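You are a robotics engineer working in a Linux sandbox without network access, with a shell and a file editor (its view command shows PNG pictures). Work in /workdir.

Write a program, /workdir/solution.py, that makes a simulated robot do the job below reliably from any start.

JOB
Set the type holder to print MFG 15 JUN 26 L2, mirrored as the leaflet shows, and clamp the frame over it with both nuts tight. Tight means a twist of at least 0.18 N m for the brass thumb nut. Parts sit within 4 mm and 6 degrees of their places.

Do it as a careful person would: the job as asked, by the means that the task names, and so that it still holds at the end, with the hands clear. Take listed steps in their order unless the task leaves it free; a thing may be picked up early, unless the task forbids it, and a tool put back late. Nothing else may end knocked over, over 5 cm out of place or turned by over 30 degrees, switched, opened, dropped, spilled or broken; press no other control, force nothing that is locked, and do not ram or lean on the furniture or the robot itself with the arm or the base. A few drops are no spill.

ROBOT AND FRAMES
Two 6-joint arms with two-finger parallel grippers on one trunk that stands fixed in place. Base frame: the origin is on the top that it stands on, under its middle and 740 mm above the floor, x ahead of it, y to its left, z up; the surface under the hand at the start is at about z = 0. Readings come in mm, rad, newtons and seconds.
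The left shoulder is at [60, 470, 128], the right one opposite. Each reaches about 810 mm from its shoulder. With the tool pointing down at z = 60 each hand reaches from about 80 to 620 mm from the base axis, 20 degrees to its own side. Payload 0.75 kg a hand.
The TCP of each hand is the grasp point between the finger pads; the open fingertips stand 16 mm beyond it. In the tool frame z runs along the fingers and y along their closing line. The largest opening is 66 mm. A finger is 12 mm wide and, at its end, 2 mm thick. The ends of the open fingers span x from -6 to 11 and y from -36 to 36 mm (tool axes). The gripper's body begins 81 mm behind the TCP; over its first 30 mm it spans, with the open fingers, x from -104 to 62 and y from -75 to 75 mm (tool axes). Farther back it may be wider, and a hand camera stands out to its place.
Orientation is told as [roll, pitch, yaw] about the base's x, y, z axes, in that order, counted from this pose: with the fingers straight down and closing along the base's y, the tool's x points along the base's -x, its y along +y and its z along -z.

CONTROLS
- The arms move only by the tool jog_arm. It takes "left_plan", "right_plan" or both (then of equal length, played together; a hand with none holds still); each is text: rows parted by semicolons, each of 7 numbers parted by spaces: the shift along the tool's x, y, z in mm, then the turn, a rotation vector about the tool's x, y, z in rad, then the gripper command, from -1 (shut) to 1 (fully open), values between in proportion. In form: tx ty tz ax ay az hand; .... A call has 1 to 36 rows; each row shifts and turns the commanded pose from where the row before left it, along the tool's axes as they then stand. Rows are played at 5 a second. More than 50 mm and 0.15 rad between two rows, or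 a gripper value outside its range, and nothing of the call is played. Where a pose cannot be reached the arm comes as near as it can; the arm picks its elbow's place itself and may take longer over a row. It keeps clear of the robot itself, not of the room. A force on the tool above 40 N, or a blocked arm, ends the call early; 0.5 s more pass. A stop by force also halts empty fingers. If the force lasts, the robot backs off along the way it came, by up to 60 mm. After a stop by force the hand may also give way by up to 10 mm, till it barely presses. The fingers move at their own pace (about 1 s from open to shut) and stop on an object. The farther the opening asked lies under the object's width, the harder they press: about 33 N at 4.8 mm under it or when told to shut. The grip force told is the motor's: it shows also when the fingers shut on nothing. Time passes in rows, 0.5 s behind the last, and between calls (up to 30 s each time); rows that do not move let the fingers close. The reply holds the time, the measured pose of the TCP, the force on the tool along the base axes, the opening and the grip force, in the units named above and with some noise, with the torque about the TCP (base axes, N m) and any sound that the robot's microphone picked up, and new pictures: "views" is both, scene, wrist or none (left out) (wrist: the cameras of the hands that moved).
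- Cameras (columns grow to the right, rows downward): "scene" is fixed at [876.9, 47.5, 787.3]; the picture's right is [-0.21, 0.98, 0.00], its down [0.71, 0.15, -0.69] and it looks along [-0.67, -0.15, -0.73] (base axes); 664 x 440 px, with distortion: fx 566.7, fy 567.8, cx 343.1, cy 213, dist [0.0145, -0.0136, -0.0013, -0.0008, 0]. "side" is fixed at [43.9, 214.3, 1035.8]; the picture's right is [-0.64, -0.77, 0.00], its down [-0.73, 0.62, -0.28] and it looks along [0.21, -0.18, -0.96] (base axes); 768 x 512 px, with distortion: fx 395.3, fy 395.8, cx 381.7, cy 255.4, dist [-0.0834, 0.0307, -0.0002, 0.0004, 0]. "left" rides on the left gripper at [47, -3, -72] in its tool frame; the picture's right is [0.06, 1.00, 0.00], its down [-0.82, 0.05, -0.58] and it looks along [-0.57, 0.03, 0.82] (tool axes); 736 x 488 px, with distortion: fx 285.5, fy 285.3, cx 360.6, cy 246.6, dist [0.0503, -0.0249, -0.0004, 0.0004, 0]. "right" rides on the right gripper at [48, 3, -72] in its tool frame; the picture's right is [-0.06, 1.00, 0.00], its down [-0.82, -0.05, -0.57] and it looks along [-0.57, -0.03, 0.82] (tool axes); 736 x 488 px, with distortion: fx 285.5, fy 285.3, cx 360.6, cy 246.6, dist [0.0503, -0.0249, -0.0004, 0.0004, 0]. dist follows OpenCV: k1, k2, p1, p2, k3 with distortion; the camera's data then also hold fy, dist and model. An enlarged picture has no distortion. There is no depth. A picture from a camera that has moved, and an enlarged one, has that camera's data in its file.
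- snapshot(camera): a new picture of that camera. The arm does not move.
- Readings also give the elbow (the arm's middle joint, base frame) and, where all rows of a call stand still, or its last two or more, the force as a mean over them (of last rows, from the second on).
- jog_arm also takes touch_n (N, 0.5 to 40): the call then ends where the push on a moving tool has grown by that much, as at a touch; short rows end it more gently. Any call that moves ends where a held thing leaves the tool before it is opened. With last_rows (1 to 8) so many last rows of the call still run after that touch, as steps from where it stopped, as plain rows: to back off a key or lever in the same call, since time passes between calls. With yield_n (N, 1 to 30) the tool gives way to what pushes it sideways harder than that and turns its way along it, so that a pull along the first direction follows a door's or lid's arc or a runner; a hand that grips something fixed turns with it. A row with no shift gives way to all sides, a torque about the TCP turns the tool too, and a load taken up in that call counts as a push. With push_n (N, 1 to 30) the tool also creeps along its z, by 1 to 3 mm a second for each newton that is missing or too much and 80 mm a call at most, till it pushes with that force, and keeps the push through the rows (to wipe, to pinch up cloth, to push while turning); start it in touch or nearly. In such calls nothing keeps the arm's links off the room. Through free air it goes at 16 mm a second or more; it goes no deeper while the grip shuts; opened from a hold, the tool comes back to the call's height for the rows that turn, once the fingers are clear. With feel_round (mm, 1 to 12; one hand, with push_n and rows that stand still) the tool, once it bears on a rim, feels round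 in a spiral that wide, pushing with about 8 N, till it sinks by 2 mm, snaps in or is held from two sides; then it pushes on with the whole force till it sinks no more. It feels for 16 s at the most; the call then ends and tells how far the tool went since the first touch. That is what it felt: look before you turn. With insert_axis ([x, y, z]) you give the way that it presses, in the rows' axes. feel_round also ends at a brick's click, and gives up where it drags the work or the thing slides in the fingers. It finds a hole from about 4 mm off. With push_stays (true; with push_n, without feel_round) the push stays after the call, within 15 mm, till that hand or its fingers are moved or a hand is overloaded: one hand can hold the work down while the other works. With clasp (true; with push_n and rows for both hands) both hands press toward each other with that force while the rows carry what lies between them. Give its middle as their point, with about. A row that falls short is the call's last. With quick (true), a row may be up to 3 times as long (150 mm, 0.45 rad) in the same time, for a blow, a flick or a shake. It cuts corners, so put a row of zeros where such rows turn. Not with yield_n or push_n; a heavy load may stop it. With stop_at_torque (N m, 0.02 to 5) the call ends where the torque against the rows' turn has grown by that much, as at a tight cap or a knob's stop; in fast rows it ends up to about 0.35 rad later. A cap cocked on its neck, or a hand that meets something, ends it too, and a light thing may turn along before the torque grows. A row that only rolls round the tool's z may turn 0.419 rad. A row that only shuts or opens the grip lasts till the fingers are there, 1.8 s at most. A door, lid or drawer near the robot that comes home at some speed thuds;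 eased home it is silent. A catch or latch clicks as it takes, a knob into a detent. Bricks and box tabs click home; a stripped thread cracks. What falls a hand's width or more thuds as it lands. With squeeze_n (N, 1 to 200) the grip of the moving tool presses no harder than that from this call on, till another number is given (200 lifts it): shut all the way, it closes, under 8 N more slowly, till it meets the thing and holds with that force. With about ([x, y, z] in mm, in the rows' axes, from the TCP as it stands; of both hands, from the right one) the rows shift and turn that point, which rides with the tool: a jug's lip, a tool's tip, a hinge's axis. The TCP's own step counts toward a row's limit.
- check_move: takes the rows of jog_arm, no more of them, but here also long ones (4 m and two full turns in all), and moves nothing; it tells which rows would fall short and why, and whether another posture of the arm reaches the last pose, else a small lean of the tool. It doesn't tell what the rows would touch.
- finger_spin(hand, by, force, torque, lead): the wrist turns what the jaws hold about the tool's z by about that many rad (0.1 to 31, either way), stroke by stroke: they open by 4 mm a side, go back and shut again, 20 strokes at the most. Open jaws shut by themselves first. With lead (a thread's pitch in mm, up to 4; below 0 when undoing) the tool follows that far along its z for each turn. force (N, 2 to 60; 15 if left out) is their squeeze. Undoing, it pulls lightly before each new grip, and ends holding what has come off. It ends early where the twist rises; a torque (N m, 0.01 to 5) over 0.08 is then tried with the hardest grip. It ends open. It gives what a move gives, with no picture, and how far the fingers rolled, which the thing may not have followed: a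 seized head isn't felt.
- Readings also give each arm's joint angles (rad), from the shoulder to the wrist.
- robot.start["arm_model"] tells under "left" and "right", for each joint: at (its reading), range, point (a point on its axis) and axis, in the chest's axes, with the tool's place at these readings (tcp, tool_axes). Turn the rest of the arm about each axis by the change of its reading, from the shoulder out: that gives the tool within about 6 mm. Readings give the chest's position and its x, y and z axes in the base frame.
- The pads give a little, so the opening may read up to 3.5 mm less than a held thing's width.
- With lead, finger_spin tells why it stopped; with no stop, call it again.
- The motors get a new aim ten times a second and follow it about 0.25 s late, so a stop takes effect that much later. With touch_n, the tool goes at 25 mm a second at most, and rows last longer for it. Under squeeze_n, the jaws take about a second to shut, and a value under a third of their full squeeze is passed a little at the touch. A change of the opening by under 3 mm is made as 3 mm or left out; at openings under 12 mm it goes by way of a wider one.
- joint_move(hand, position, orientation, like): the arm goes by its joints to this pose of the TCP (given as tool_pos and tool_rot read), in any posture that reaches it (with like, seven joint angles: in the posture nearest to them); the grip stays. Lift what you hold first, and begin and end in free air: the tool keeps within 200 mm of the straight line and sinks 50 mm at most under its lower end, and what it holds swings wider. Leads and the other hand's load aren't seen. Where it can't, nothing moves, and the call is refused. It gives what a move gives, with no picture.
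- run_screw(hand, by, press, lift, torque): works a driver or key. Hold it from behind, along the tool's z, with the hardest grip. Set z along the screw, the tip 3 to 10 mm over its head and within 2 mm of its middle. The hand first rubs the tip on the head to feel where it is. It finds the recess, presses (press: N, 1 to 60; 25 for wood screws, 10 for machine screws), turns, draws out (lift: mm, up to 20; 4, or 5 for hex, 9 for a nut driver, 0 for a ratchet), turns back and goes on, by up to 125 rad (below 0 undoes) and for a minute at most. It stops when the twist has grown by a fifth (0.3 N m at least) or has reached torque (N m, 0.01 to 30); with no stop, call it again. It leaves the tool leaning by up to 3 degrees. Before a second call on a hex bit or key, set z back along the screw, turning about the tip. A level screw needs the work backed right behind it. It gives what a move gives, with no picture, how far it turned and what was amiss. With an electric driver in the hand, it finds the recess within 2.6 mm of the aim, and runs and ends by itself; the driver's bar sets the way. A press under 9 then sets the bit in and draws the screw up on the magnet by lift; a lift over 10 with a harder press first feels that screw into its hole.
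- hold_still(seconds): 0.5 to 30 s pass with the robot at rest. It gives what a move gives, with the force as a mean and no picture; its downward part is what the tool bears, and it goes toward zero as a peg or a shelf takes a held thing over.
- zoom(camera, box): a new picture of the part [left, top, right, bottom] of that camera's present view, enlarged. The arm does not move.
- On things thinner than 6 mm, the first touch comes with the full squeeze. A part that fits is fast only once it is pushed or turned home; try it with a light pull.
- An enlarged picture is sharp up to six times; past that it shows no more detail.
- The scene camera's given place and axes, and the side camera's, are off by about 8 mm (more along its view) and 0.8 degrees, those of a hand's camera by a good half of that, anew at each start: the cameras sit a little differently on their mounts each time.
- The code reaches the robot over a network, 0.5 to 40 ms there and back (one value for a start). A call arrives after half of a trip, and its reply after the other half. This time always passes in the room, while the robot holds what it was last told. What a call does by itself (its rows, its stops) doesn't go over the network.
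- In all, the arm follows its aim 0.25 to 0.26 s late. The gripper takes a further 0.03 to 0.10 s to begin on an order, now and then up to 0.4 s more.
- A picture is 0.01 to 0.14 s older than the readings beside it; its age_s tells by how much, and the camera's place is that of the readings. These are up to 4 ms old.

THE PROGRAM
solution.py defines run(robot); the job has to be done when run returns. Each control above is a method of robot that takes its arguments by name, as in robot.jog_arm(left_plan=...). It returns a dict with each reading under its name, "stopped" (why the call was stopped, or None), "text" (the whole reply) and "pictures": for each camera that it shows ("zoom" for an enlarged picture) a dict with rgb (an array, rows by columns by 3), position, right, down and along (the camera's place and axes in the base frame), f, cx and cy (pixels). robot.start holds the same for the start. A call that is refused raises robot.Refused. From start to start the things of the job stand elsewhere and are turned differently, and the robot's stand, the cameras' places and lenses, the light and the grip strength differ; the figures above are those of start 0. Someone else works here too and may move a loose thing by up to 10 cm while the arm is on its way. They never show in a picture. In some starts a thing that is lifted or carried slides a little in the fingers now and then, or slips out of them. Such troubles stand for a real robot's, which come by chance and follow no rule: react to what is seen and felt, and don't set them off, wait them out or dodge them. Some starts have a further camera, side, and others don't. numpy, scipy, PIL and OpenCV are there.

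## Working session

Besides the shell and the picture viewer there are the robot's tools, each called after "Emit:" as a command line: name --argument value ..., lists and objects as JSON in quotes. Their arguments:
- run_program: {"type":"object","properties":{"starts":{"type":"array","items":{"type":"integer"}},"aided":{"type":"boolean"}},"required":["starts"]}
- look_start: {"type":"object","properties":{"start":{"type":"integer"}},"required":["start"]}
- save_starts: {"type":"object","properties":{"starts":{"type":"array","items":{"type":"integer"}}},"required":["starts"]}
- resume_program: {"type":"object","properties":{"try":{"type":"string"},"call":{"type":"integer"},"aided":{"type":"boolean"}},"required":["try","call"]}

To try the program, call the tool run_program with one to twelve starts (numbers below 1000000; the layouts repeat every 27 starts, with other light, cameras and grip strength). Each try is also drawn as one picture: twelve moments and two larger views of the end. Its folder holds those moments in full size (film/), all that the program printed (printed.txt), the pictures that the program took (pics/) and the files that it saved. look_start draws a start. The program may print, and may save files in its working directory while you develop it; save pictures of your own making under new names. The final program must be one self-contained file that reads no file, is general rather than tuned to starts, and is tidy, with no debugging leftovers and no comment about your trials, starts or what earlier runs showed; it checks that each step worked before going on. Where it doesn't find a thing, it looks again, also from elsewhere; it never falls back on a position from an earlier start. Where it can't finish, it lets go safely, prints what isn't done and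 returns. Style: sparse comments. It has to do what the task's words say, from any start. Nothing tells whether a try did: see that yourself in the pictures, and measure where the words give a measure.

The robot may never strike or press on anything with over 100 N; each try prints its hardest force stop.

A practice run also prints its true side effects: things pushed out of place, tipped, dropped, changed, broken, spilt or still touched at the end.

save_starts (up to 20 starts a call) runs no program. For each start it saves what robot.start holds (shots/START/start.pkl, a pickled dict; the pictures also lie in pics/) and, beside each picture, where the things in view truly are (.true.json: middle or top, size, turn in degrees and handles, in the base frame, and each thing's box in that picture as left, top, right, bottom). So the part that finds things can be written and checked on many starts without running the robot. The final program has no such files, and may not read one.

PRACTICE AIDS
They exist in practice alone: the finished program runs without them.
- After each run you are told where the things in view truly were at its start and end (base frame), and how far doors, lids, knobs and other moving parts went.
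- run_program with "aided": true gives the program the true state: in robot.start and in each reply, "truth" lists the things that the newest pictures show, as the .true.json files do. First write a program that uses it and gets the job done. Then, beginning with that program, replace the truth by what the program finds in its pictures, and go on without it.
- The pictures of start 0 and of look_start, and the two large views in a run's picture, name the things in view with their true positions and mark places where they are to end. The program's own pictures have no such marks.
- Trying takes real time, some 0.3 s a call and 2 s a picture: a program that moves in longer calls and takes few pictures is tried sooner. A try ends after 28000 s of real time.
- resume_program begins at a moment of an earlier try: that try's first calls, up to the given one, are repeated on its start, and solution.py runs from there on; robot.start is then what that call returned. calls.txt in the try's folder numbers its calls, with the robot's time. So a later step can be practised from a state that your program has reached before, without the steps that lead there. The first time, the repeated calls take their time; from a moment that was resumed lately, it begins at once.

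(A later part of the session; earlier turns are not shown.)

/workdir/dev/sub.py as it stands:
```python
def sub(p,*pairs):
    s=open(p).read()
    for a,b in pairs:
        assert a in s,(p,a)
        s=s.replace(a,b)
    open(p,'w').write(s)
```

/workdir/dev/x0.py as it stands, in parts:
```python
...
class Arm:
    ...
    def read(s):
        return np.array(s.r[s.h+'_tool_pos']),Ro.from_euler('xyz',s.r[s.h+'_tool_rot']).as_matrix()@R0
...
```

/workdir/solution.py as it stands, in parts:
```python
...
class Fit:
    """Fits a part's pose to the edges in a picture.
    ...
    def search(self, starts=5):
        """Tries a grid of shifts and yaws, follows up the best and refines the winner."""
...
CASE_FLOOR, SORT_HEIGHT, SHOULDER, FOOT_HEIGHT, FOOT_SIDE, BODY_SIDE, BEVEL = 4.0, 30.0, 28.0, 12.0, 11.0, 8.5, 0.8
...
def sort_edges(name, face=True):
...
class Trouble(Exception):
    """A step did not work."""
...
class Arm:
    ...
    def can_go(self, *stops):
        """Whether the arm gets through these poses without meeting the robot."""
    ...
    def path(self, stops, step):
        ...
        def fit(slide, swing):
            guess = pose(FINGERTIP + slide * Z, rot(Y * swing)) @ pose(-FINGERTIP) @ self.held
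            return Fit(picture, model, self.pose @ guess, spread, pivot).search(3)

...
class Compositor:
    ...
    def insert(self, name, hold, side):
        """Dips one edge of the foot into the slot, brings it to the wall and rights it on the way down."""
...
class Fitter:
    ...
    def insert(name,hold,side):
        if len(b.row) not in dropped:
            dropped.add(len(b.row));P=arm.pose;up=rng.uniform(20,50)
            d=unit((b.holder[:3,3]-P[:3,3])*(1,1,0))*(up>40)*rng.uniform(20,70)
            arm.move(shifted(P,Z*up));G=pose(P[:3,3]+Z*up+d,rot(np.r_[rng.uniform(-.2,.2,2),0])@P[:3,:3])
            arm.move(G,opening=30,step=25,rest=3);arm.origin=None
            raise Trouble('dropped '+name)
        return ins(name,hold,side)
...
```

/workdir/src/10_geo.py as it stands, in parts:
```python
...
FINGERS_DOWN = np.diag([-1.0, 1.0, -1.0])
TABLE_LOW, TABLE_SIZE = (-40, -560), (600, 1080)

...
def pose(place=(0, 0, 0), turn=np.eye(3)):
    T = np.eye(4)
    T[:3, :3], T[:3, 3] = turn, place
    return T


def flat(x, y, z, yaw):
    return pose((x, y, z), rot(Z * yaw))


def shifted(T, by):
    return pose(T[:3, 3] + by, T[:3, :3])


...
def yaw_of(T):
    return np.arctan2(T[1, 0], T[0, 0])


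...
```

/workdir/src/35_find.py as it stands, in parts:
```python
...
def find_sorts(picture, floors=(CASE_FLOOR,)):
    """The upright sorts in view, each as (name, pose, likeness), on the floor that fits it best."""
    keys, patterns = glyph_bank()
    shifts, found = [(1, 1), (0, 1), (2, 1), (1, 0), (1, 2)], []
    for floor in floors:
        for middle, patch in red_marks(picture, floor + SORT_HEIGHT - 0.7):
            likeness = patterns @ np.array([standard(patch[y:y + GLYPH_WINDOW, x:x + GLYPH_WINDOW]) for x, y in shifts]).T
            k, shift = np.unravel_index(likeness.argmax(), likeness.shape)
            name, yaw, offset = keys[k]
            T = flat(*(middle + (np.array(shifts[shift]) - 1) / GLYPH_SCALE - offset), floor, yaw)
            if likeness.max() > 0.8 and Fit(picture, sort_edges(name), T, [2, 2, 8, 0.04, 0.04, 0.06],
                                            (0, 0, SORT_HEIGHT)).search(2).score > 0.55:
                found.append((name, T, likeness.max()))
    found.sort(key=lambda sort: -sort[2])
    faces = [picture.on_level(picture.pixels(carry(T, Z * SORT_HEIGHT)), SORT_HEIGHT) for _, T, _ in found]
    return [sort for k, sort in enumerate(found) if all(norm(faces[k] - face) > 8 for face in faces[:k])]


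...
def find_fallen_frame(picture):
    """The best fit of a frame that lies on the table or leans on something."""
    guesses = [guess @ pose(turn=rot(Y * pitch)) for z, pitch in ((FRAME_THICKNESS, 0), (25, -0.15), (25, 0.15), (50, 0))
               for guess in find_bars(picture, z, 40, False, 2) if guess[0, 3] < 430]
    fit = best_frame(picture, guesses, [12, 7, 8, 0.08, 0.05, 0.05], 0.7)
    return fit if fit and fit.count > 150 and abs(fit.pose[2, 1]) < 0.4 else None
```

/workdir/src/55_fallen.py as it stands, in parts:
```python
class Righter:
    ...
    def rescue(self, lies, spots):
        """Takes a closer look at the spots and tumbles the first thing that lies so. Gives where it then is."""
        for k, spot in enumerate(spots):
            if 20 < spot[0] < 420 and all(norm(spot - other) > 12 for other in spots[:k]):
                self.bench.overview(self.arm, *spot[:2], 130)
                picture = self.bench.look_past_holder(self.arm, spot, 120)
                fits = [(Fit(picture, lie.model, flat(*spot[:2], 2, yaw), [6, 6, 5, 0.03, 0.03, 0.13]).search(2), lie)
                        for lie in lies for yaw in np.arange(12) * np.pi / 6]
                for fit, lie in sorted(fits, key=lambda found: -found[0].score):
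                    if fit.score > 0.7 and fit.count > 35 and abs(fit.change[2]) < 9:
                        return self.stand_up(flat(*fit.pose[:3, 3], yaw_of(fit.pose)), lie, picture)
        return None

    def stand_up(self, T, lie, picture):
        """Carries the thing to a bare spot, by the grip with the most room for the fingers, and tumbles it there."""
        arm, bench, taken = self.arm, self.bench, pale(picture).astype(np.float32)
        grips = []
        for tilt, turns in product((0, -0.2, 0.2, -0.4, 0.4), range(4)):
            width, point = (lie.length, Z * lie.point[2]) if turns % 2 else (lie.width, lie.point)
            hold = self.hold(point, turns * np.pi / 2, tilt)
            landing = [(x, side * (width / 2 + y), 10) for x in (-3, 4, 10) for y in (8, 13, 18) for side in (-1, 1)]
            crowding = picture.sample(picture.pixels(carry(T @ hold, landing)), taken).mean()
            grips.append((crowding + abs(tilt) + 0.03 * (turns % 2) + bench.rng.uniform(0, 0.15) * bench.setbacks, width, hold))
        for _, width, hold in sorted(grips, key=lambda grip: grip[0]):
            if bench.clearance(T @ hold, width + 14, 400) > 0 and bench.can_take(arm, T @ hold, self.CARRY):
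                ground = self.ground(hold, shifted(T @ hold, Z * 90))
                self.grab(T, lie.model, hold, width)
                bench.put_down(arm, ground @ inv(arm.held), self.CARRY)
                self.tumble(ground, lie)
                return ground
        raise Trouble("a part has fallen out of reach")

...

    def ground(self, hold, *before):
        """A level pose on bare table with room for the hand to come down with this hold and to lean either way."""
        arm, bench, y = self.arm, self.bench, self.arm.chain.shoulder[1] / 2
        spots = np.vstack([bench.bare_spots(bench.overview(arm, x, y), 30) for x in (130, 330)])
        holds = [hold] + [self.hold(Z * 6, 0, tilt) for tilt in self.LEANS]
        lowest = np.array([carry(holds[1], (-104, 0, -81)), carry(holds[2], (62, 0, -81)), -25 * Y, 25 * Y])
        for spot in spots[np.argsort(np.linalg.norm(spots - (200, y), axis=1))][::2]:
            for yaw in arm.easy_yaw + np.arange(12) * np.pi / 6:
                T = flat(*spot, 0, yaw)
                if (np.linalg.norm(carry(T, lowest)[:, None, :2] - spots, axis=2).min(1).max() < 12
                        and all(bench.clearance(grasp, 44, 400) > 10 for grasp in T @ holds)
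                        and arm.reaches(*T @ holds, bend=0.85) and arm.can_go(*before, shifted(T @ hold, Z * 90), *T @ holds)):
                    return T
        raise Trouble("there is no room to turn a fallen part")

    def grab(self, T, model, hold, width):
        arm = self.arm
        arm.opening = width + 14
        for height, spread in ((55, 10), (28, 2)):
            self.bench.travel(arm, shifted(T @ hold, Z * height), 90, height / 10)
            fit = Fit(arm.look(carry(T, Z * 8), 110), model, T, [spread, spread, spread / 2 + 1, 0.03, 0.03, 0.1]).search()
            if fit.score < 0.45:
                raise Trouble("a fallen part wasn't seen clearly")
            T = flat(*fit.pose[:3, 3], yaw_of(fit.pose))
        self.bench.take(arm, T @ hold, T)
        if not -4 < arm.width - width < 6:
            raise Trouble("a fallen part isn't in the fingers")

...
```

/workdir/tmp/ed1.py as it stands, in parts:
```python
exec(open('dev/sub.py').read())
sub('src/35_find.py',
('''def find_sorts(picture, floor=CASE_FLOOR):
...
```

```bash
cd /workdir && cat src/80_nuts.py src/90_run.py dev/debug.py dev/build.py dev/s2.py
```

```text
class Fitter:
    """Screws the nuts down, each with the arm on its side."""

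    OPEN, CARRY, STROKE = 44.0, 110.0, 4.5
    # A weak grip slips round the nut before the higher twist is reached.
    SEATING, TWISTS = 0.13, (0.27, 0.27, 0.27, 0.2, 0.2, 0.14, 0.14)

    def __init__(self, bench):
        self.bench = bench
        self.loose, self.threaded, self.tried = [], set(), set()

    def survey(self, wanted):
        """Looks the table over till so many loose nuts are known, each with the picture that shows it."""
        bench, self.loose, spots = self.bench, [], []
        x, y = bench.holder[:2, 3]
        views = [(bench.right, x - 5, y - 50, 240), (bench.right, 210, -280, 300), (bench.right, 70, -220, 270),
                 (bench.right, 370, -280, 280), (bench.right, 130, -90, 260), (bench.right, x + 70, y - 60, 250),
                 (bench.left, x - 20, y + 130, 250), (bench.left, 80, 200, 270), (bench.left, 330, 250, 280)]
        for arm, *view in views:
            picture = bench.overview(arm, *view)
            spots += patches(picture, yellowness(picture) > 0.26, NUT_RADIUS)
            for rough in find_nuts(picture):
                if all(norm((rough.pose - T)[:2, 3]) > 24 for T, _ in self.loose):
                    for fit in find_nuts(arm.look(rough.pose[:3, 3], 110)):
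                        if norm((fit.pose - rough.pose)[:2, 3]) < 10 and bench.beside_holder(fit.pose):
                            self.loose.append((pose((*rough.pose[:2, 3], NUT_HEIGHT)), picture))
            if len(self.loose) >= wanted:
                return
        if not self.loose:
            for arm in (bench.right, bench.left):
                near = [spot for spot in spots if (spot[1] > 0) == (arm is bench.left)]
                if Righter(bench, arm).rescue([NUT_ON_RIM], near) is not None:
                    raise Trouble("the nut stood on its rim")
            raise Trouble("no loose nut was found")

    @staticmethod
    def hold(yaw, tilt=0.0):
        """The hand's pose in a nut's frame, with the nut's middle between the fingertips."""
        return pointing((0, 0, -NUT_HEIGHT / 2), yaw, tilt) @ pose((3 - 6 * abs(tilt)) * Z - FINGERTIP)

    def best_hold(self, arm, T, picture, tilts, bend=0.8):
        """The hold that leaves the most room for the fingers and the hand, if there is one."""
        green, wall = picture.tint(GREEN), self.bench.wall(picture, T)
        landing = np.array([(x, side * y, 0) for x in (-3, 10) for y in (21, 27, 33) for side in (-1, 1)])
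        holds = []
        for tilt in tilts:
            for yaw in np.arange(24) * np.pi / 12:
                grasp = T @ self.hold(yaw, tilt)
                spots = picture.pixels(carry(grasp, landing) * (1, 1, 0))
                bare = np.where(picture.shows(spots), picture.sample(spots, green) > 0.06, 0.7).mean()
                room = self.bench.clearance(grasp, self.OPEN, wall)
                if room > 2:
                    holds.append((min(room, 22) + 50 * bare - 25 * abs(tilt) + 2 * np.cos(yaw - arm.easy_yaw), yaw, tilt))
        return next((self.hold(yaw, tilt) for _, yaw, tilt in sorted(holds, reverse=True)
                     if self.bench.can_take(arm, T @ self.hold(yaw, tilt), self.CARRY, bend)), None)

    def pick(self, arm, T, hold):
        arm.opening = self.OPEN
        self.bench.travel(arm, shifted(T @ hold, Z * 70), self.CARRY, 6)
        fit = min(find_nuts(arm.look(T[:3, 3], 140)), key=lambda fit: norm((fit.pose - T)[:2, 3]), default=None)
        if fit is None or norm((fit.pose - T)[:2, 3]) > 30:
            raise Trouble("the nut isn't where it was")
        T = pose(fit.pose[:3, 3])
        arm.settle(shifted(T @ hold, Z * 24), 2.5, 2)
        picture = arm.look(carry(T, (0, 0, -5)), 90)
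        fit = Fit(picture, nut_edges, T, [3, 3, 3, 0.01, 0.01, 1e-4]).search(3)
        if fit.score < 0.4:
            raise Trouble("the nut wasn't seen clearly")
        T = pose(fit.pose[:3, 3])
        self.bench.take(arm, T @ hold, T)
        self.check_held(arm, hold)
        return not upside_down(picture, T)

    @staticmethod
    def check_held(arm, hold):
        if not 21.5 < arm.width < 28:
            raise Trouble("the nut isn't in the fingers")
        picture = arm.look(carry(arm.load, (0, 0, -5)), 90)
        if arm.measure_load(picture, nut_edges, [2, 1.5, 2, 0.03, 0.03, 1e-4]) < 0.4:
            raise Trouble("the nut isn't seen in the fingers")
        slide = carry(inv(arm.held), FINGERTIP) - carry(hold, FINGERTIP)
        if abs(slide).max() > 5.5 or norm(np.cross(arm.held[:3, 2], hold[2, :3])) > 0.12:
            raise Trouble("the nut has slid in the fingers")

    def relay(self, arm, T, picture):
        """Brings a nut to where this arm can take it upright."""
        bench = self.bench
        leans = (-0.2, 0.2, -0.4, 0.4, -0.6, 0.6)
        for carrier, tilts in ((bench.other(arm), [0]), (arm, leans), (bench.other(arm), leans)):
            bench.clear_for(carrier)
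            hold = self.best_hold(carrier, T, picture, tilts)
            if hold is not None:
                break
        else:
            raise Trouble("a nut is out of reach")
        tilt = -np.arcsin(hold[2, 0])
        aim = np.array([170, 0 if carrier is not arm else arm.chain.shoulder[1] * 0.4])
        for x in (150, bench.holder[0, 3] + 60):
            view = bench.overview(carrier, x, aim[1] + carrier.chain.shoulder[1] * 0.1)
            spots = bench.bare_spots(view, 36)
            for spot in spots[np.argsort(np.linalg.norm((spots - aim) * (0.5, 1), axis=1))][:90:3]:
                stage = pose((*spot, NUT_HEIGHT))
                if arm.reaches(stage @ self.hold(arm.easy_yaw), bend=0.95):
                    landing = self.best_hold(carrier, stage, view, [tilt])
                    if landing is not None and bench.clearance(stage @ self.hold(0), self.OPEN) > 8:
                        self.pick(carrier, T, hold)
                        bench.put_down(carrier, stage @ landing, self.CARRY)
                        return stage, view
        raise Trouble("there is no room to hand a nut over")

    def start_thread(self, arm, stud, hold):
        """Sets the nut on the stud, gives it its first turn and tries it with a light pull."""
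        bench, top = self.bench, stud[:3, 3]
        yaw = min((0, np.pi), key=lambda yaw: (arm.chain.wound(arm.joints_for(pointing(top + 20 * Z, yaw))) + 2.6) % (2 * np.pi))

        def at(back, height):
            return pointing(top + Z * height, yaw) @ pose(-X * back - point)

        point = carry(arm.held, (0, 0, -NUT_HEIGHT))
        bench.travel(arm, at(22, 50), self.CARRY, 8, step=25)
        self.check_held(arm, hold)
        point = carry(arm.held, (0, 0, -NUT_HEIGHT))
        bench.sight_holder(arm, 6, carry(arm.load, nut_corners()), model=line_edges(bench.row, framed_edges))
        arm.settle(at(20, 15), 2.5, 2, step=10)
        nut = carry(arm.load, nut_corners())
        bench.sight_holder(arm, 2, nut, model=line_edges(bench.row, framed_edges))
        picture = arm.look(top, 60)
        fit = Fit(picture, stud_edges, stud, [1.5, 1.5, 0.3, 1e-4, 1e-4, 1e-4], free=picture.without(nut)).search(3)
        if fit.score > 0.4:
            arm.correct(stud @ inv(fit.pose))
        arm.settle(at(0, 11), 1.5, 2, step=8)
        arm.settle(at(0, 3.5), 0.9, 4, step=5)
        origin, arm.origin = arm.origin, None
        arm.move(at(0, -5), step=2)
        arm.spin(top - 5 * Z, point, min(2.7 - arm.chain.wound(arm.joints), self.STROKE), wobble=3)
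        arm.move(pose(top + 8 * Z - arm.pose[:3, :3] @ point, arm.pose[:3, :3]), step=4)
        if not 21.5 < arm.width < 28:
            raise Trouble("the nut left the fingers")
        if carry(arm.pose, point)[2] - top[2] > 3:
            arm.origin = origin
            return False
        arm.move(pose(top - 2 * Z - arm.pose[:3, :3] @ point, arm.pose[:3, :3]), step=4)
        return True

    def stroke(self, arm, stud, angle, twist):
        """Takes a fresh grip on the nut and turns it by angle or up to that twist. Gives why it stopped."""
        place = stud[:3, 3] - 4 * Z
        arm.grip(38)
        arm.rebase()
        wound = arm.chain.wound(arm.joints)
        arm.spin(place, FINGERTIP, np.clip(wound - 0.3, -self.STROKE / 2, self.STROKE / 2 - angle) - wound)
        arm.settle(pointing(place, yaw_of(arm.pose @ pose(turn=FINGERS_DOWN))) @ pose(-FINGERTIP), 2.2, 2, step=5)
        if not 21.5 < arm.grip(0) < 28:
            self.threaded.discard(arm)
            raise Trouble("the nut isn't on its stud")
        return arm.spin(place, FINGERTIP, angle, stop_at_torque=twist)

    def run_down(self, arm, stud):
        """Turns the nut till it seats, then in short strokes till it holds against the twist."""
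        seatings = 0
        for _ in range(18):
            if self.stroke(arm, stud, self.STROKE, self.SEATING):
                for twist in self.TWISTS:
                    if "torque" in self.stroke(arm, stud, 0.45, twist) and 21.5 < arm.width < 28:
                        return
                seatings += 1
                if seatings == 3:
                    break
        raise Trouble("the nut didn't get tight")

    def nut_gap(self, arm, stud):
        """How far a nut on this stud is seen to stand above the frame; None if there is none."""
        bench, top = self.bench, stud[:3, 3]
        seat = shifted(stud, Z * (FRAME_THICKNESS + NUT_HEIGHT - STUD_HEIGHT))
        bench.clear_for(arm)
        bench.travel(arm, pointing(top + (-35, 0, 75), 0), 125, 8)
        bench.sight_holder(arm, 8, carry(seat, nut_corners()), model=line_edges(bench.row, framed_edges))
        bench.sight_holder(arm, 1, carry(seat, nut_corners()), model=line_edges(bench.row, holder_base))
        picture = arm.look(top, 90)
        for fit in find_nuts(picture, seat[2, 3] - NUT_HEIGHT + 3):
            ray = fit.pose[:3, 3] - picture.eye
            point = picture.eye + ray * ((top - picture.eye)[:2] @ ray[:2]) / (ray[:2] @ ray[:2])
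            if norm((point - top)[:2]) < 5 and -6 < point[2] - seat[2, 3] < 14:
                return point[2] - seat[2, 3]
        return None

    def fetch(self, arm):
        bench = self.bench
        if not self.loose:
            self.survey(2 - len(self.threaded))
        self.loose.sort(key=lambda nut: nut[0][1, 3] * np.sign(arm.chain.shoulder[1]))
        T, picture = self.loose.pop()
        for bend in (0.98, 0.8):
            bench.clear_for(arm)
            hold = self.best_hold(arm, T, picture, [0], bend)
            if hold is not None:
                if self.pick(arm, T, hold):
                    return hold
                Righter(bench, arm).turn_nut_over()
                raise Trouble("the nut lay upside down")
            if bend > 0.8:
                T, picture = self.relay(arm, T, picture)
        raise Trouble("the nut is out of reach")

    def fasten(self, arm, u):
        stud = self.bench.in_holder(u, 0, STUD_HEIGHT)
        again = arm in self.tried
        self.tried.add(arm)
        if again:
            self.loose = []
        if again and (self.nut_gap(arm, stud) is not None or arm in self.threaded):
            arm.grip(self.OPEN)
            for height in (30, 12, -4):
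                arm.settle(pointing(stud[:3, 3] + Z * height, 0) @ pose(-FINGERTIP), 2, 3, step=10)
        else:
            hold = self.fetch(arm)
            if not any(self.start_thread(arm, stud, hold) for _ in range(4)):
                raise Trouble("the nut didn't take on its stud")
        self.threaded.add(arm)
        self.run_down(arm, stud)
        arm.grip(38)
        arm.rise(60)
        gap = self.nut_gap(arm, stud)
        if gap is None or gap > 5:
            raise Trouble("the nut isn't down on the frame")


def persist(bench, step, tries=8):
    """Repeats a step till it works. Tells whether it did."""
    for bench.setbacks in range(tries):
        try:
            if bench.problem:
                bench.free_hands()
            step()
            bench.problem = None
            return True
        except Exception as error:
            bench.problem = error
    return False


def run(robot):
    bench = Bench(robot)
    compositor, framer, fitter = Compositor(bench), Framer(bench), Fitter(bench)
    steps = [("finding the holder", bench.prepare),
             *((f"setting {name}", partial(compositor.step, k)) for k, name in enumerate(LINE)),
             ("laying the frame", framer.fit_frame)]
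    nuts = [(f"tightening the {arm.side} nut", partial(fitter.fasten, arm, u))
            for arm, u in ((bench.right, STUD_AT), (bench.left, -STUD_AT))]
    for k, (_, step) in enumerate(steps):
        if not persist(bench, step):
            print(f"Stopped: {bench.problem}. Not done: {', '.join(name for name, _ in steps[k:] + nuts)}.")
            break
    else:
        for name, step in nuts:
            if not persist(bench, step):
                print(f"Not done: {name}: {bench.problem}.")
    if not persist(bench, bench.withdraw):
        print(f"The hands may not be clear: {bench.problem}.")
import pickle,os,sys,time
np.set_printoptions(precision=1,suppress=True,linewidth=200)
os.makedirs('ov',exist_ok=True);_log=open('log.txt','w',buffering=1);_n=[0];_B=[];_M=[]
def log(*a): print(*a,file=_log)
def _where():
    f=sys._getframe(2);out=[]
    while f and len(out)<2:
        if f.f_code.co_name not in('_move','_search','search','<lambda>','<listcomp>','_grip','grip','measure'):out.append(f.f_code.co_name)
        f=f.f_back
    return '<'.join(out)
def _pp(T): return f'{T[:3,3]} {np.degrees(rotvec(T))}'
_om=Arm.move
def _move(self,*stops,**k):
    q0=self.present();err=None
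    try: stop=_om(self,*stops,**k)
    except OutOfReach: raise
    except Trouble as e: stop,err=str(e),e
    ok=not stop;goal=self.chain.forward(self.goal)
    miss=self.reading[:3,3]-goal[:3,3];r=np.degrees(rotvec(self.reading[:3,:3]@goal[:3,:3].T))
    log(f"{self.reply['clock']:.0f} {self.side[0]} {_where()} at{self.pose[:3,3]} miss{miss}{r} F{self.force} w{self.width} g{self.reply[self.side+'_finger_force']:.0f}",'' if ok else 'STOP '+str(self.reply['stopped'])[:110]+f" M{self.reply[self.side+'_moment']}",*[l for l in self.reply['text'].split('\n') if not l.startswith(('left_','right_','chest','clock','left joints','right joints'))])
    if not ok and not k.get('stop_at_torque'): print(f"{self.reply['clock']:.0f} {_where()} {str(self.reply['stopped']).split(':')[-1][:40] if 'left the' not in str(self.reply['stopped']) else 'SLIP'} {self.pose[:3,3].round()}")
    if err: raise err
    return stop
Arm.move=_move
_os=Fit.search
def _search(self,*a,**k):
    _os(self,*a,**k);p=self.picture;_n[0]+=1;w=_where()
    if not w.startswith(('calibrate','find_sorts')) and not (w.startswith('locate<') and self.score<0.65) and not (w.startswith('fit<') and sys._getframe(1).f_locals.get('slide')):
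        im=p.rgb[:,:,::-1].copy();im[self.free==0]//=2
        try:
            for q in self.points(self.change,600)[1]: cv2.circle(im,(int(q[0]*16),int(q[1]*16)),14,(255,0,255),-1,cv2.LINE_AA,4)
        except Exception: pass
        cv2.imwrite(f'ov/{_n[0]:03d}.jpg',im,[1,88])
        log(f"   fit{_n[0]} {w} s{self.score:.2f} n{self.count} d{self.change[:3]}{np.degrees(self.change[3:])} e{self.error[:3]}",'H:'+_pp(inv(_B[0].holder)@self.pose) if _B and _B[0].holder is not None and 'sight' not in w else '')
    return self
Fit.search=_search
_ob=Bench.__init__
def _bi(self,r): _ob(self,r);_B.append(self)
Bench.__init__=_bi
_ot=Trouble.__init__
def _ti(self,*a): _ot(self,*a);log('!!',*a)
Trouble.__init__=_ti
import traceback
_op=persist
def persist(bench,step,tries=8):
    def wrapped():
        log('##',getattr(step,'func',step).__name__,getattr(step,'args',[''])[-1])
        try: step()
        except Exception as e:
            print(f"{max(bench.left.reply['clock'],bench.right.reply['clock']):.0f} {type(e).__name__ if not isinstance(e,Trouble) else ''} {str(e)[:60] if 'left the tool' not in str(e) else ''}")
            log(traceback.format_exc() if not isinstance(e,Trouble) else '!!! '+str(e));raise
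    r=_op(bench,wrapped,tries)
    pickle.dump((bench.holder,bench.row,[(a.offset,a.lean,a.mount) for a in(bench.left,bench.right)]),open(f'state{len(bench.row)}.pkl','wb'))
    return r
_og=Fitter.nut_gap
def _ng(s,*a):
    g=_og(s,*a);log('gap',g);return g
Fitter.nut_gap=_ng
for _c in (Compositor,Framer,Fitter):
    def _w(o):
        def check_held(s,*a):
            arm=getattr(s,'arm',None) or a[0]
            try: o(s,*a) if not isinstance(s,Fitter) else o(*a)
            finally: log('   held',carry(inv(arm.held),FINGERTIP)-carry(a[-1],FINGERTIP),np.degrees(rotvec(arm.held@a[-1])))
        return check_held
    _c.check_held=_w(_c.check_held)
_ml=Arm.measure_load;_mn=[0]
def _measure_load(self,picture,model,spread,pivot=(0,0,0)):
    name=model.__closure__[0].cell_contents if model.__closure__ else model.__name__
    before=self.held.copy();s=_ml(self,picture,model,spread,pivot);_mn[0]+=1
    pickle.dump(dict(rgb=picture.rgb,K=picture.K,free=picture.free,camera=inv(self.pose)@picture.camera,name=name,before=before,after=self.held,spread=spread,pivot=pivot,down=self.pose[2,:3]),open(f'ov/load{_mn[0]:03d}.pkl','wb'))
    return s
Arm.measure_load=_measure_load
import glob,sys
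s=''.join(open(f).read() for f in sorted(glob.glob('/workdir/src/*.py')))
for f in sys.argv[1:]: s+='\n\n'+open(f).read()
open('/workdir/solution.py','w').write(s)
import os
def run(robot):
    b=Bench(robot);b.prepare();c=Compositor(b);arm=b.left;rng=np.random.default_rng(int(os.getcwd().split('start')[1]))
    dropped=set();ins=c.insert
    def insert(name,hold,side):
        if len(b.row) not in dropped:
            dropped.add(len(b.row));P=arm.pose;up=rng.uniform(20,50)
            d=unit((b.holder[:3,3]-P[:3,3])*(1,1,0))*(up>40)*rng.uniform(20,70)
            arm.move(shifted(P,Z*up));G=pose(P[:3,3]+Z*up+d,rot(np.r_[rng.uniform(-.2,.2,2),0])@P[:3,:3])
            arm.move(G,opening=30,step=25,rest=3);arm.origin=None
            raise Trouble('dropped '+name)
        return ins(name,hold,side)
    c.insert=insert
    for k in range(8):
        if not persist(b,partial(c.step,k),5): break
    b.withdraw();print('row',len(b.row))
```

```bash
cd /workdir && cp -r src tmp/src_v4 && python3 - <<'E'
import sys; sys.path.insert(0,'dev')
from sub import sub
sub('src/55_fallen.py',
("""                ground = self.ground(hold, shifted(T @ hold, Z * 90))
                self.grab(T, lie.model, hold, width)
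""","""                self.grab(T, lie.model, hold, width)
                ground = self.ground(hold)
"""),
("def ground(self, hold, *before):","def ground(self, hold):"),
("arm.can_go(*before, shifted","arm.can_go(shifted"),
("""            if fit.score < 0.45:
                raise Trouble("a fallen part wasn't seen clearly")
            T = flat(*fit.pose[:3, 3], yaw_of(fit.pose))
""","""            if fit.score > 0.45:
                T = flat(*fit.pose[:3, 3], yaw_of(fit.pose))
            elif spread > 2:
                raise Trouble("a fallen part wasn't seen clearly")
"""),
("20 < spot[0] < 420","20 < spot[0] < WORK_DEPTH"))
sub('src/10_geo.py',("TABLE_LOW, TABLE_SIZE = (-40, -560), (600, 1080)","TABLE_LOW, TABLE_SIZE, WORK_DEPTH = (-40, -560), (600, 1080), 425"))
sub('src/35_find.py',
("            if likeness.max() > 0.8 and Fit(picture, sort_edges(name), T, [2, 2, 8, 0.04, 0.04, 0.06],\n                                            (0, 0, SORT_HEIGHT)).search(2).score > 0.55:\n",
 "            fit = Fit(picture, sort_edges(name), T, [2, 2, 8, 0.04, 0.04, 0.06], (0, 0, SORT_HEIGHT))\n            if likeness.max() > 0.8 and middle[0] < WORK_DEPTH and fit.search(2).score > 0.55:\n"),
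("guess[0, 3] < 430]","guess[0, 3] < WORK_DEPTH]"))
sub('dev/debug.py',("w.startswith('locate<')","w.startswith('rescue<')"))
E
python3 dev/build.py dev/debug.py && python3 -c "import ast;ast.parse(open('solution.py').read())" && echo ok
```

```text
ok
```

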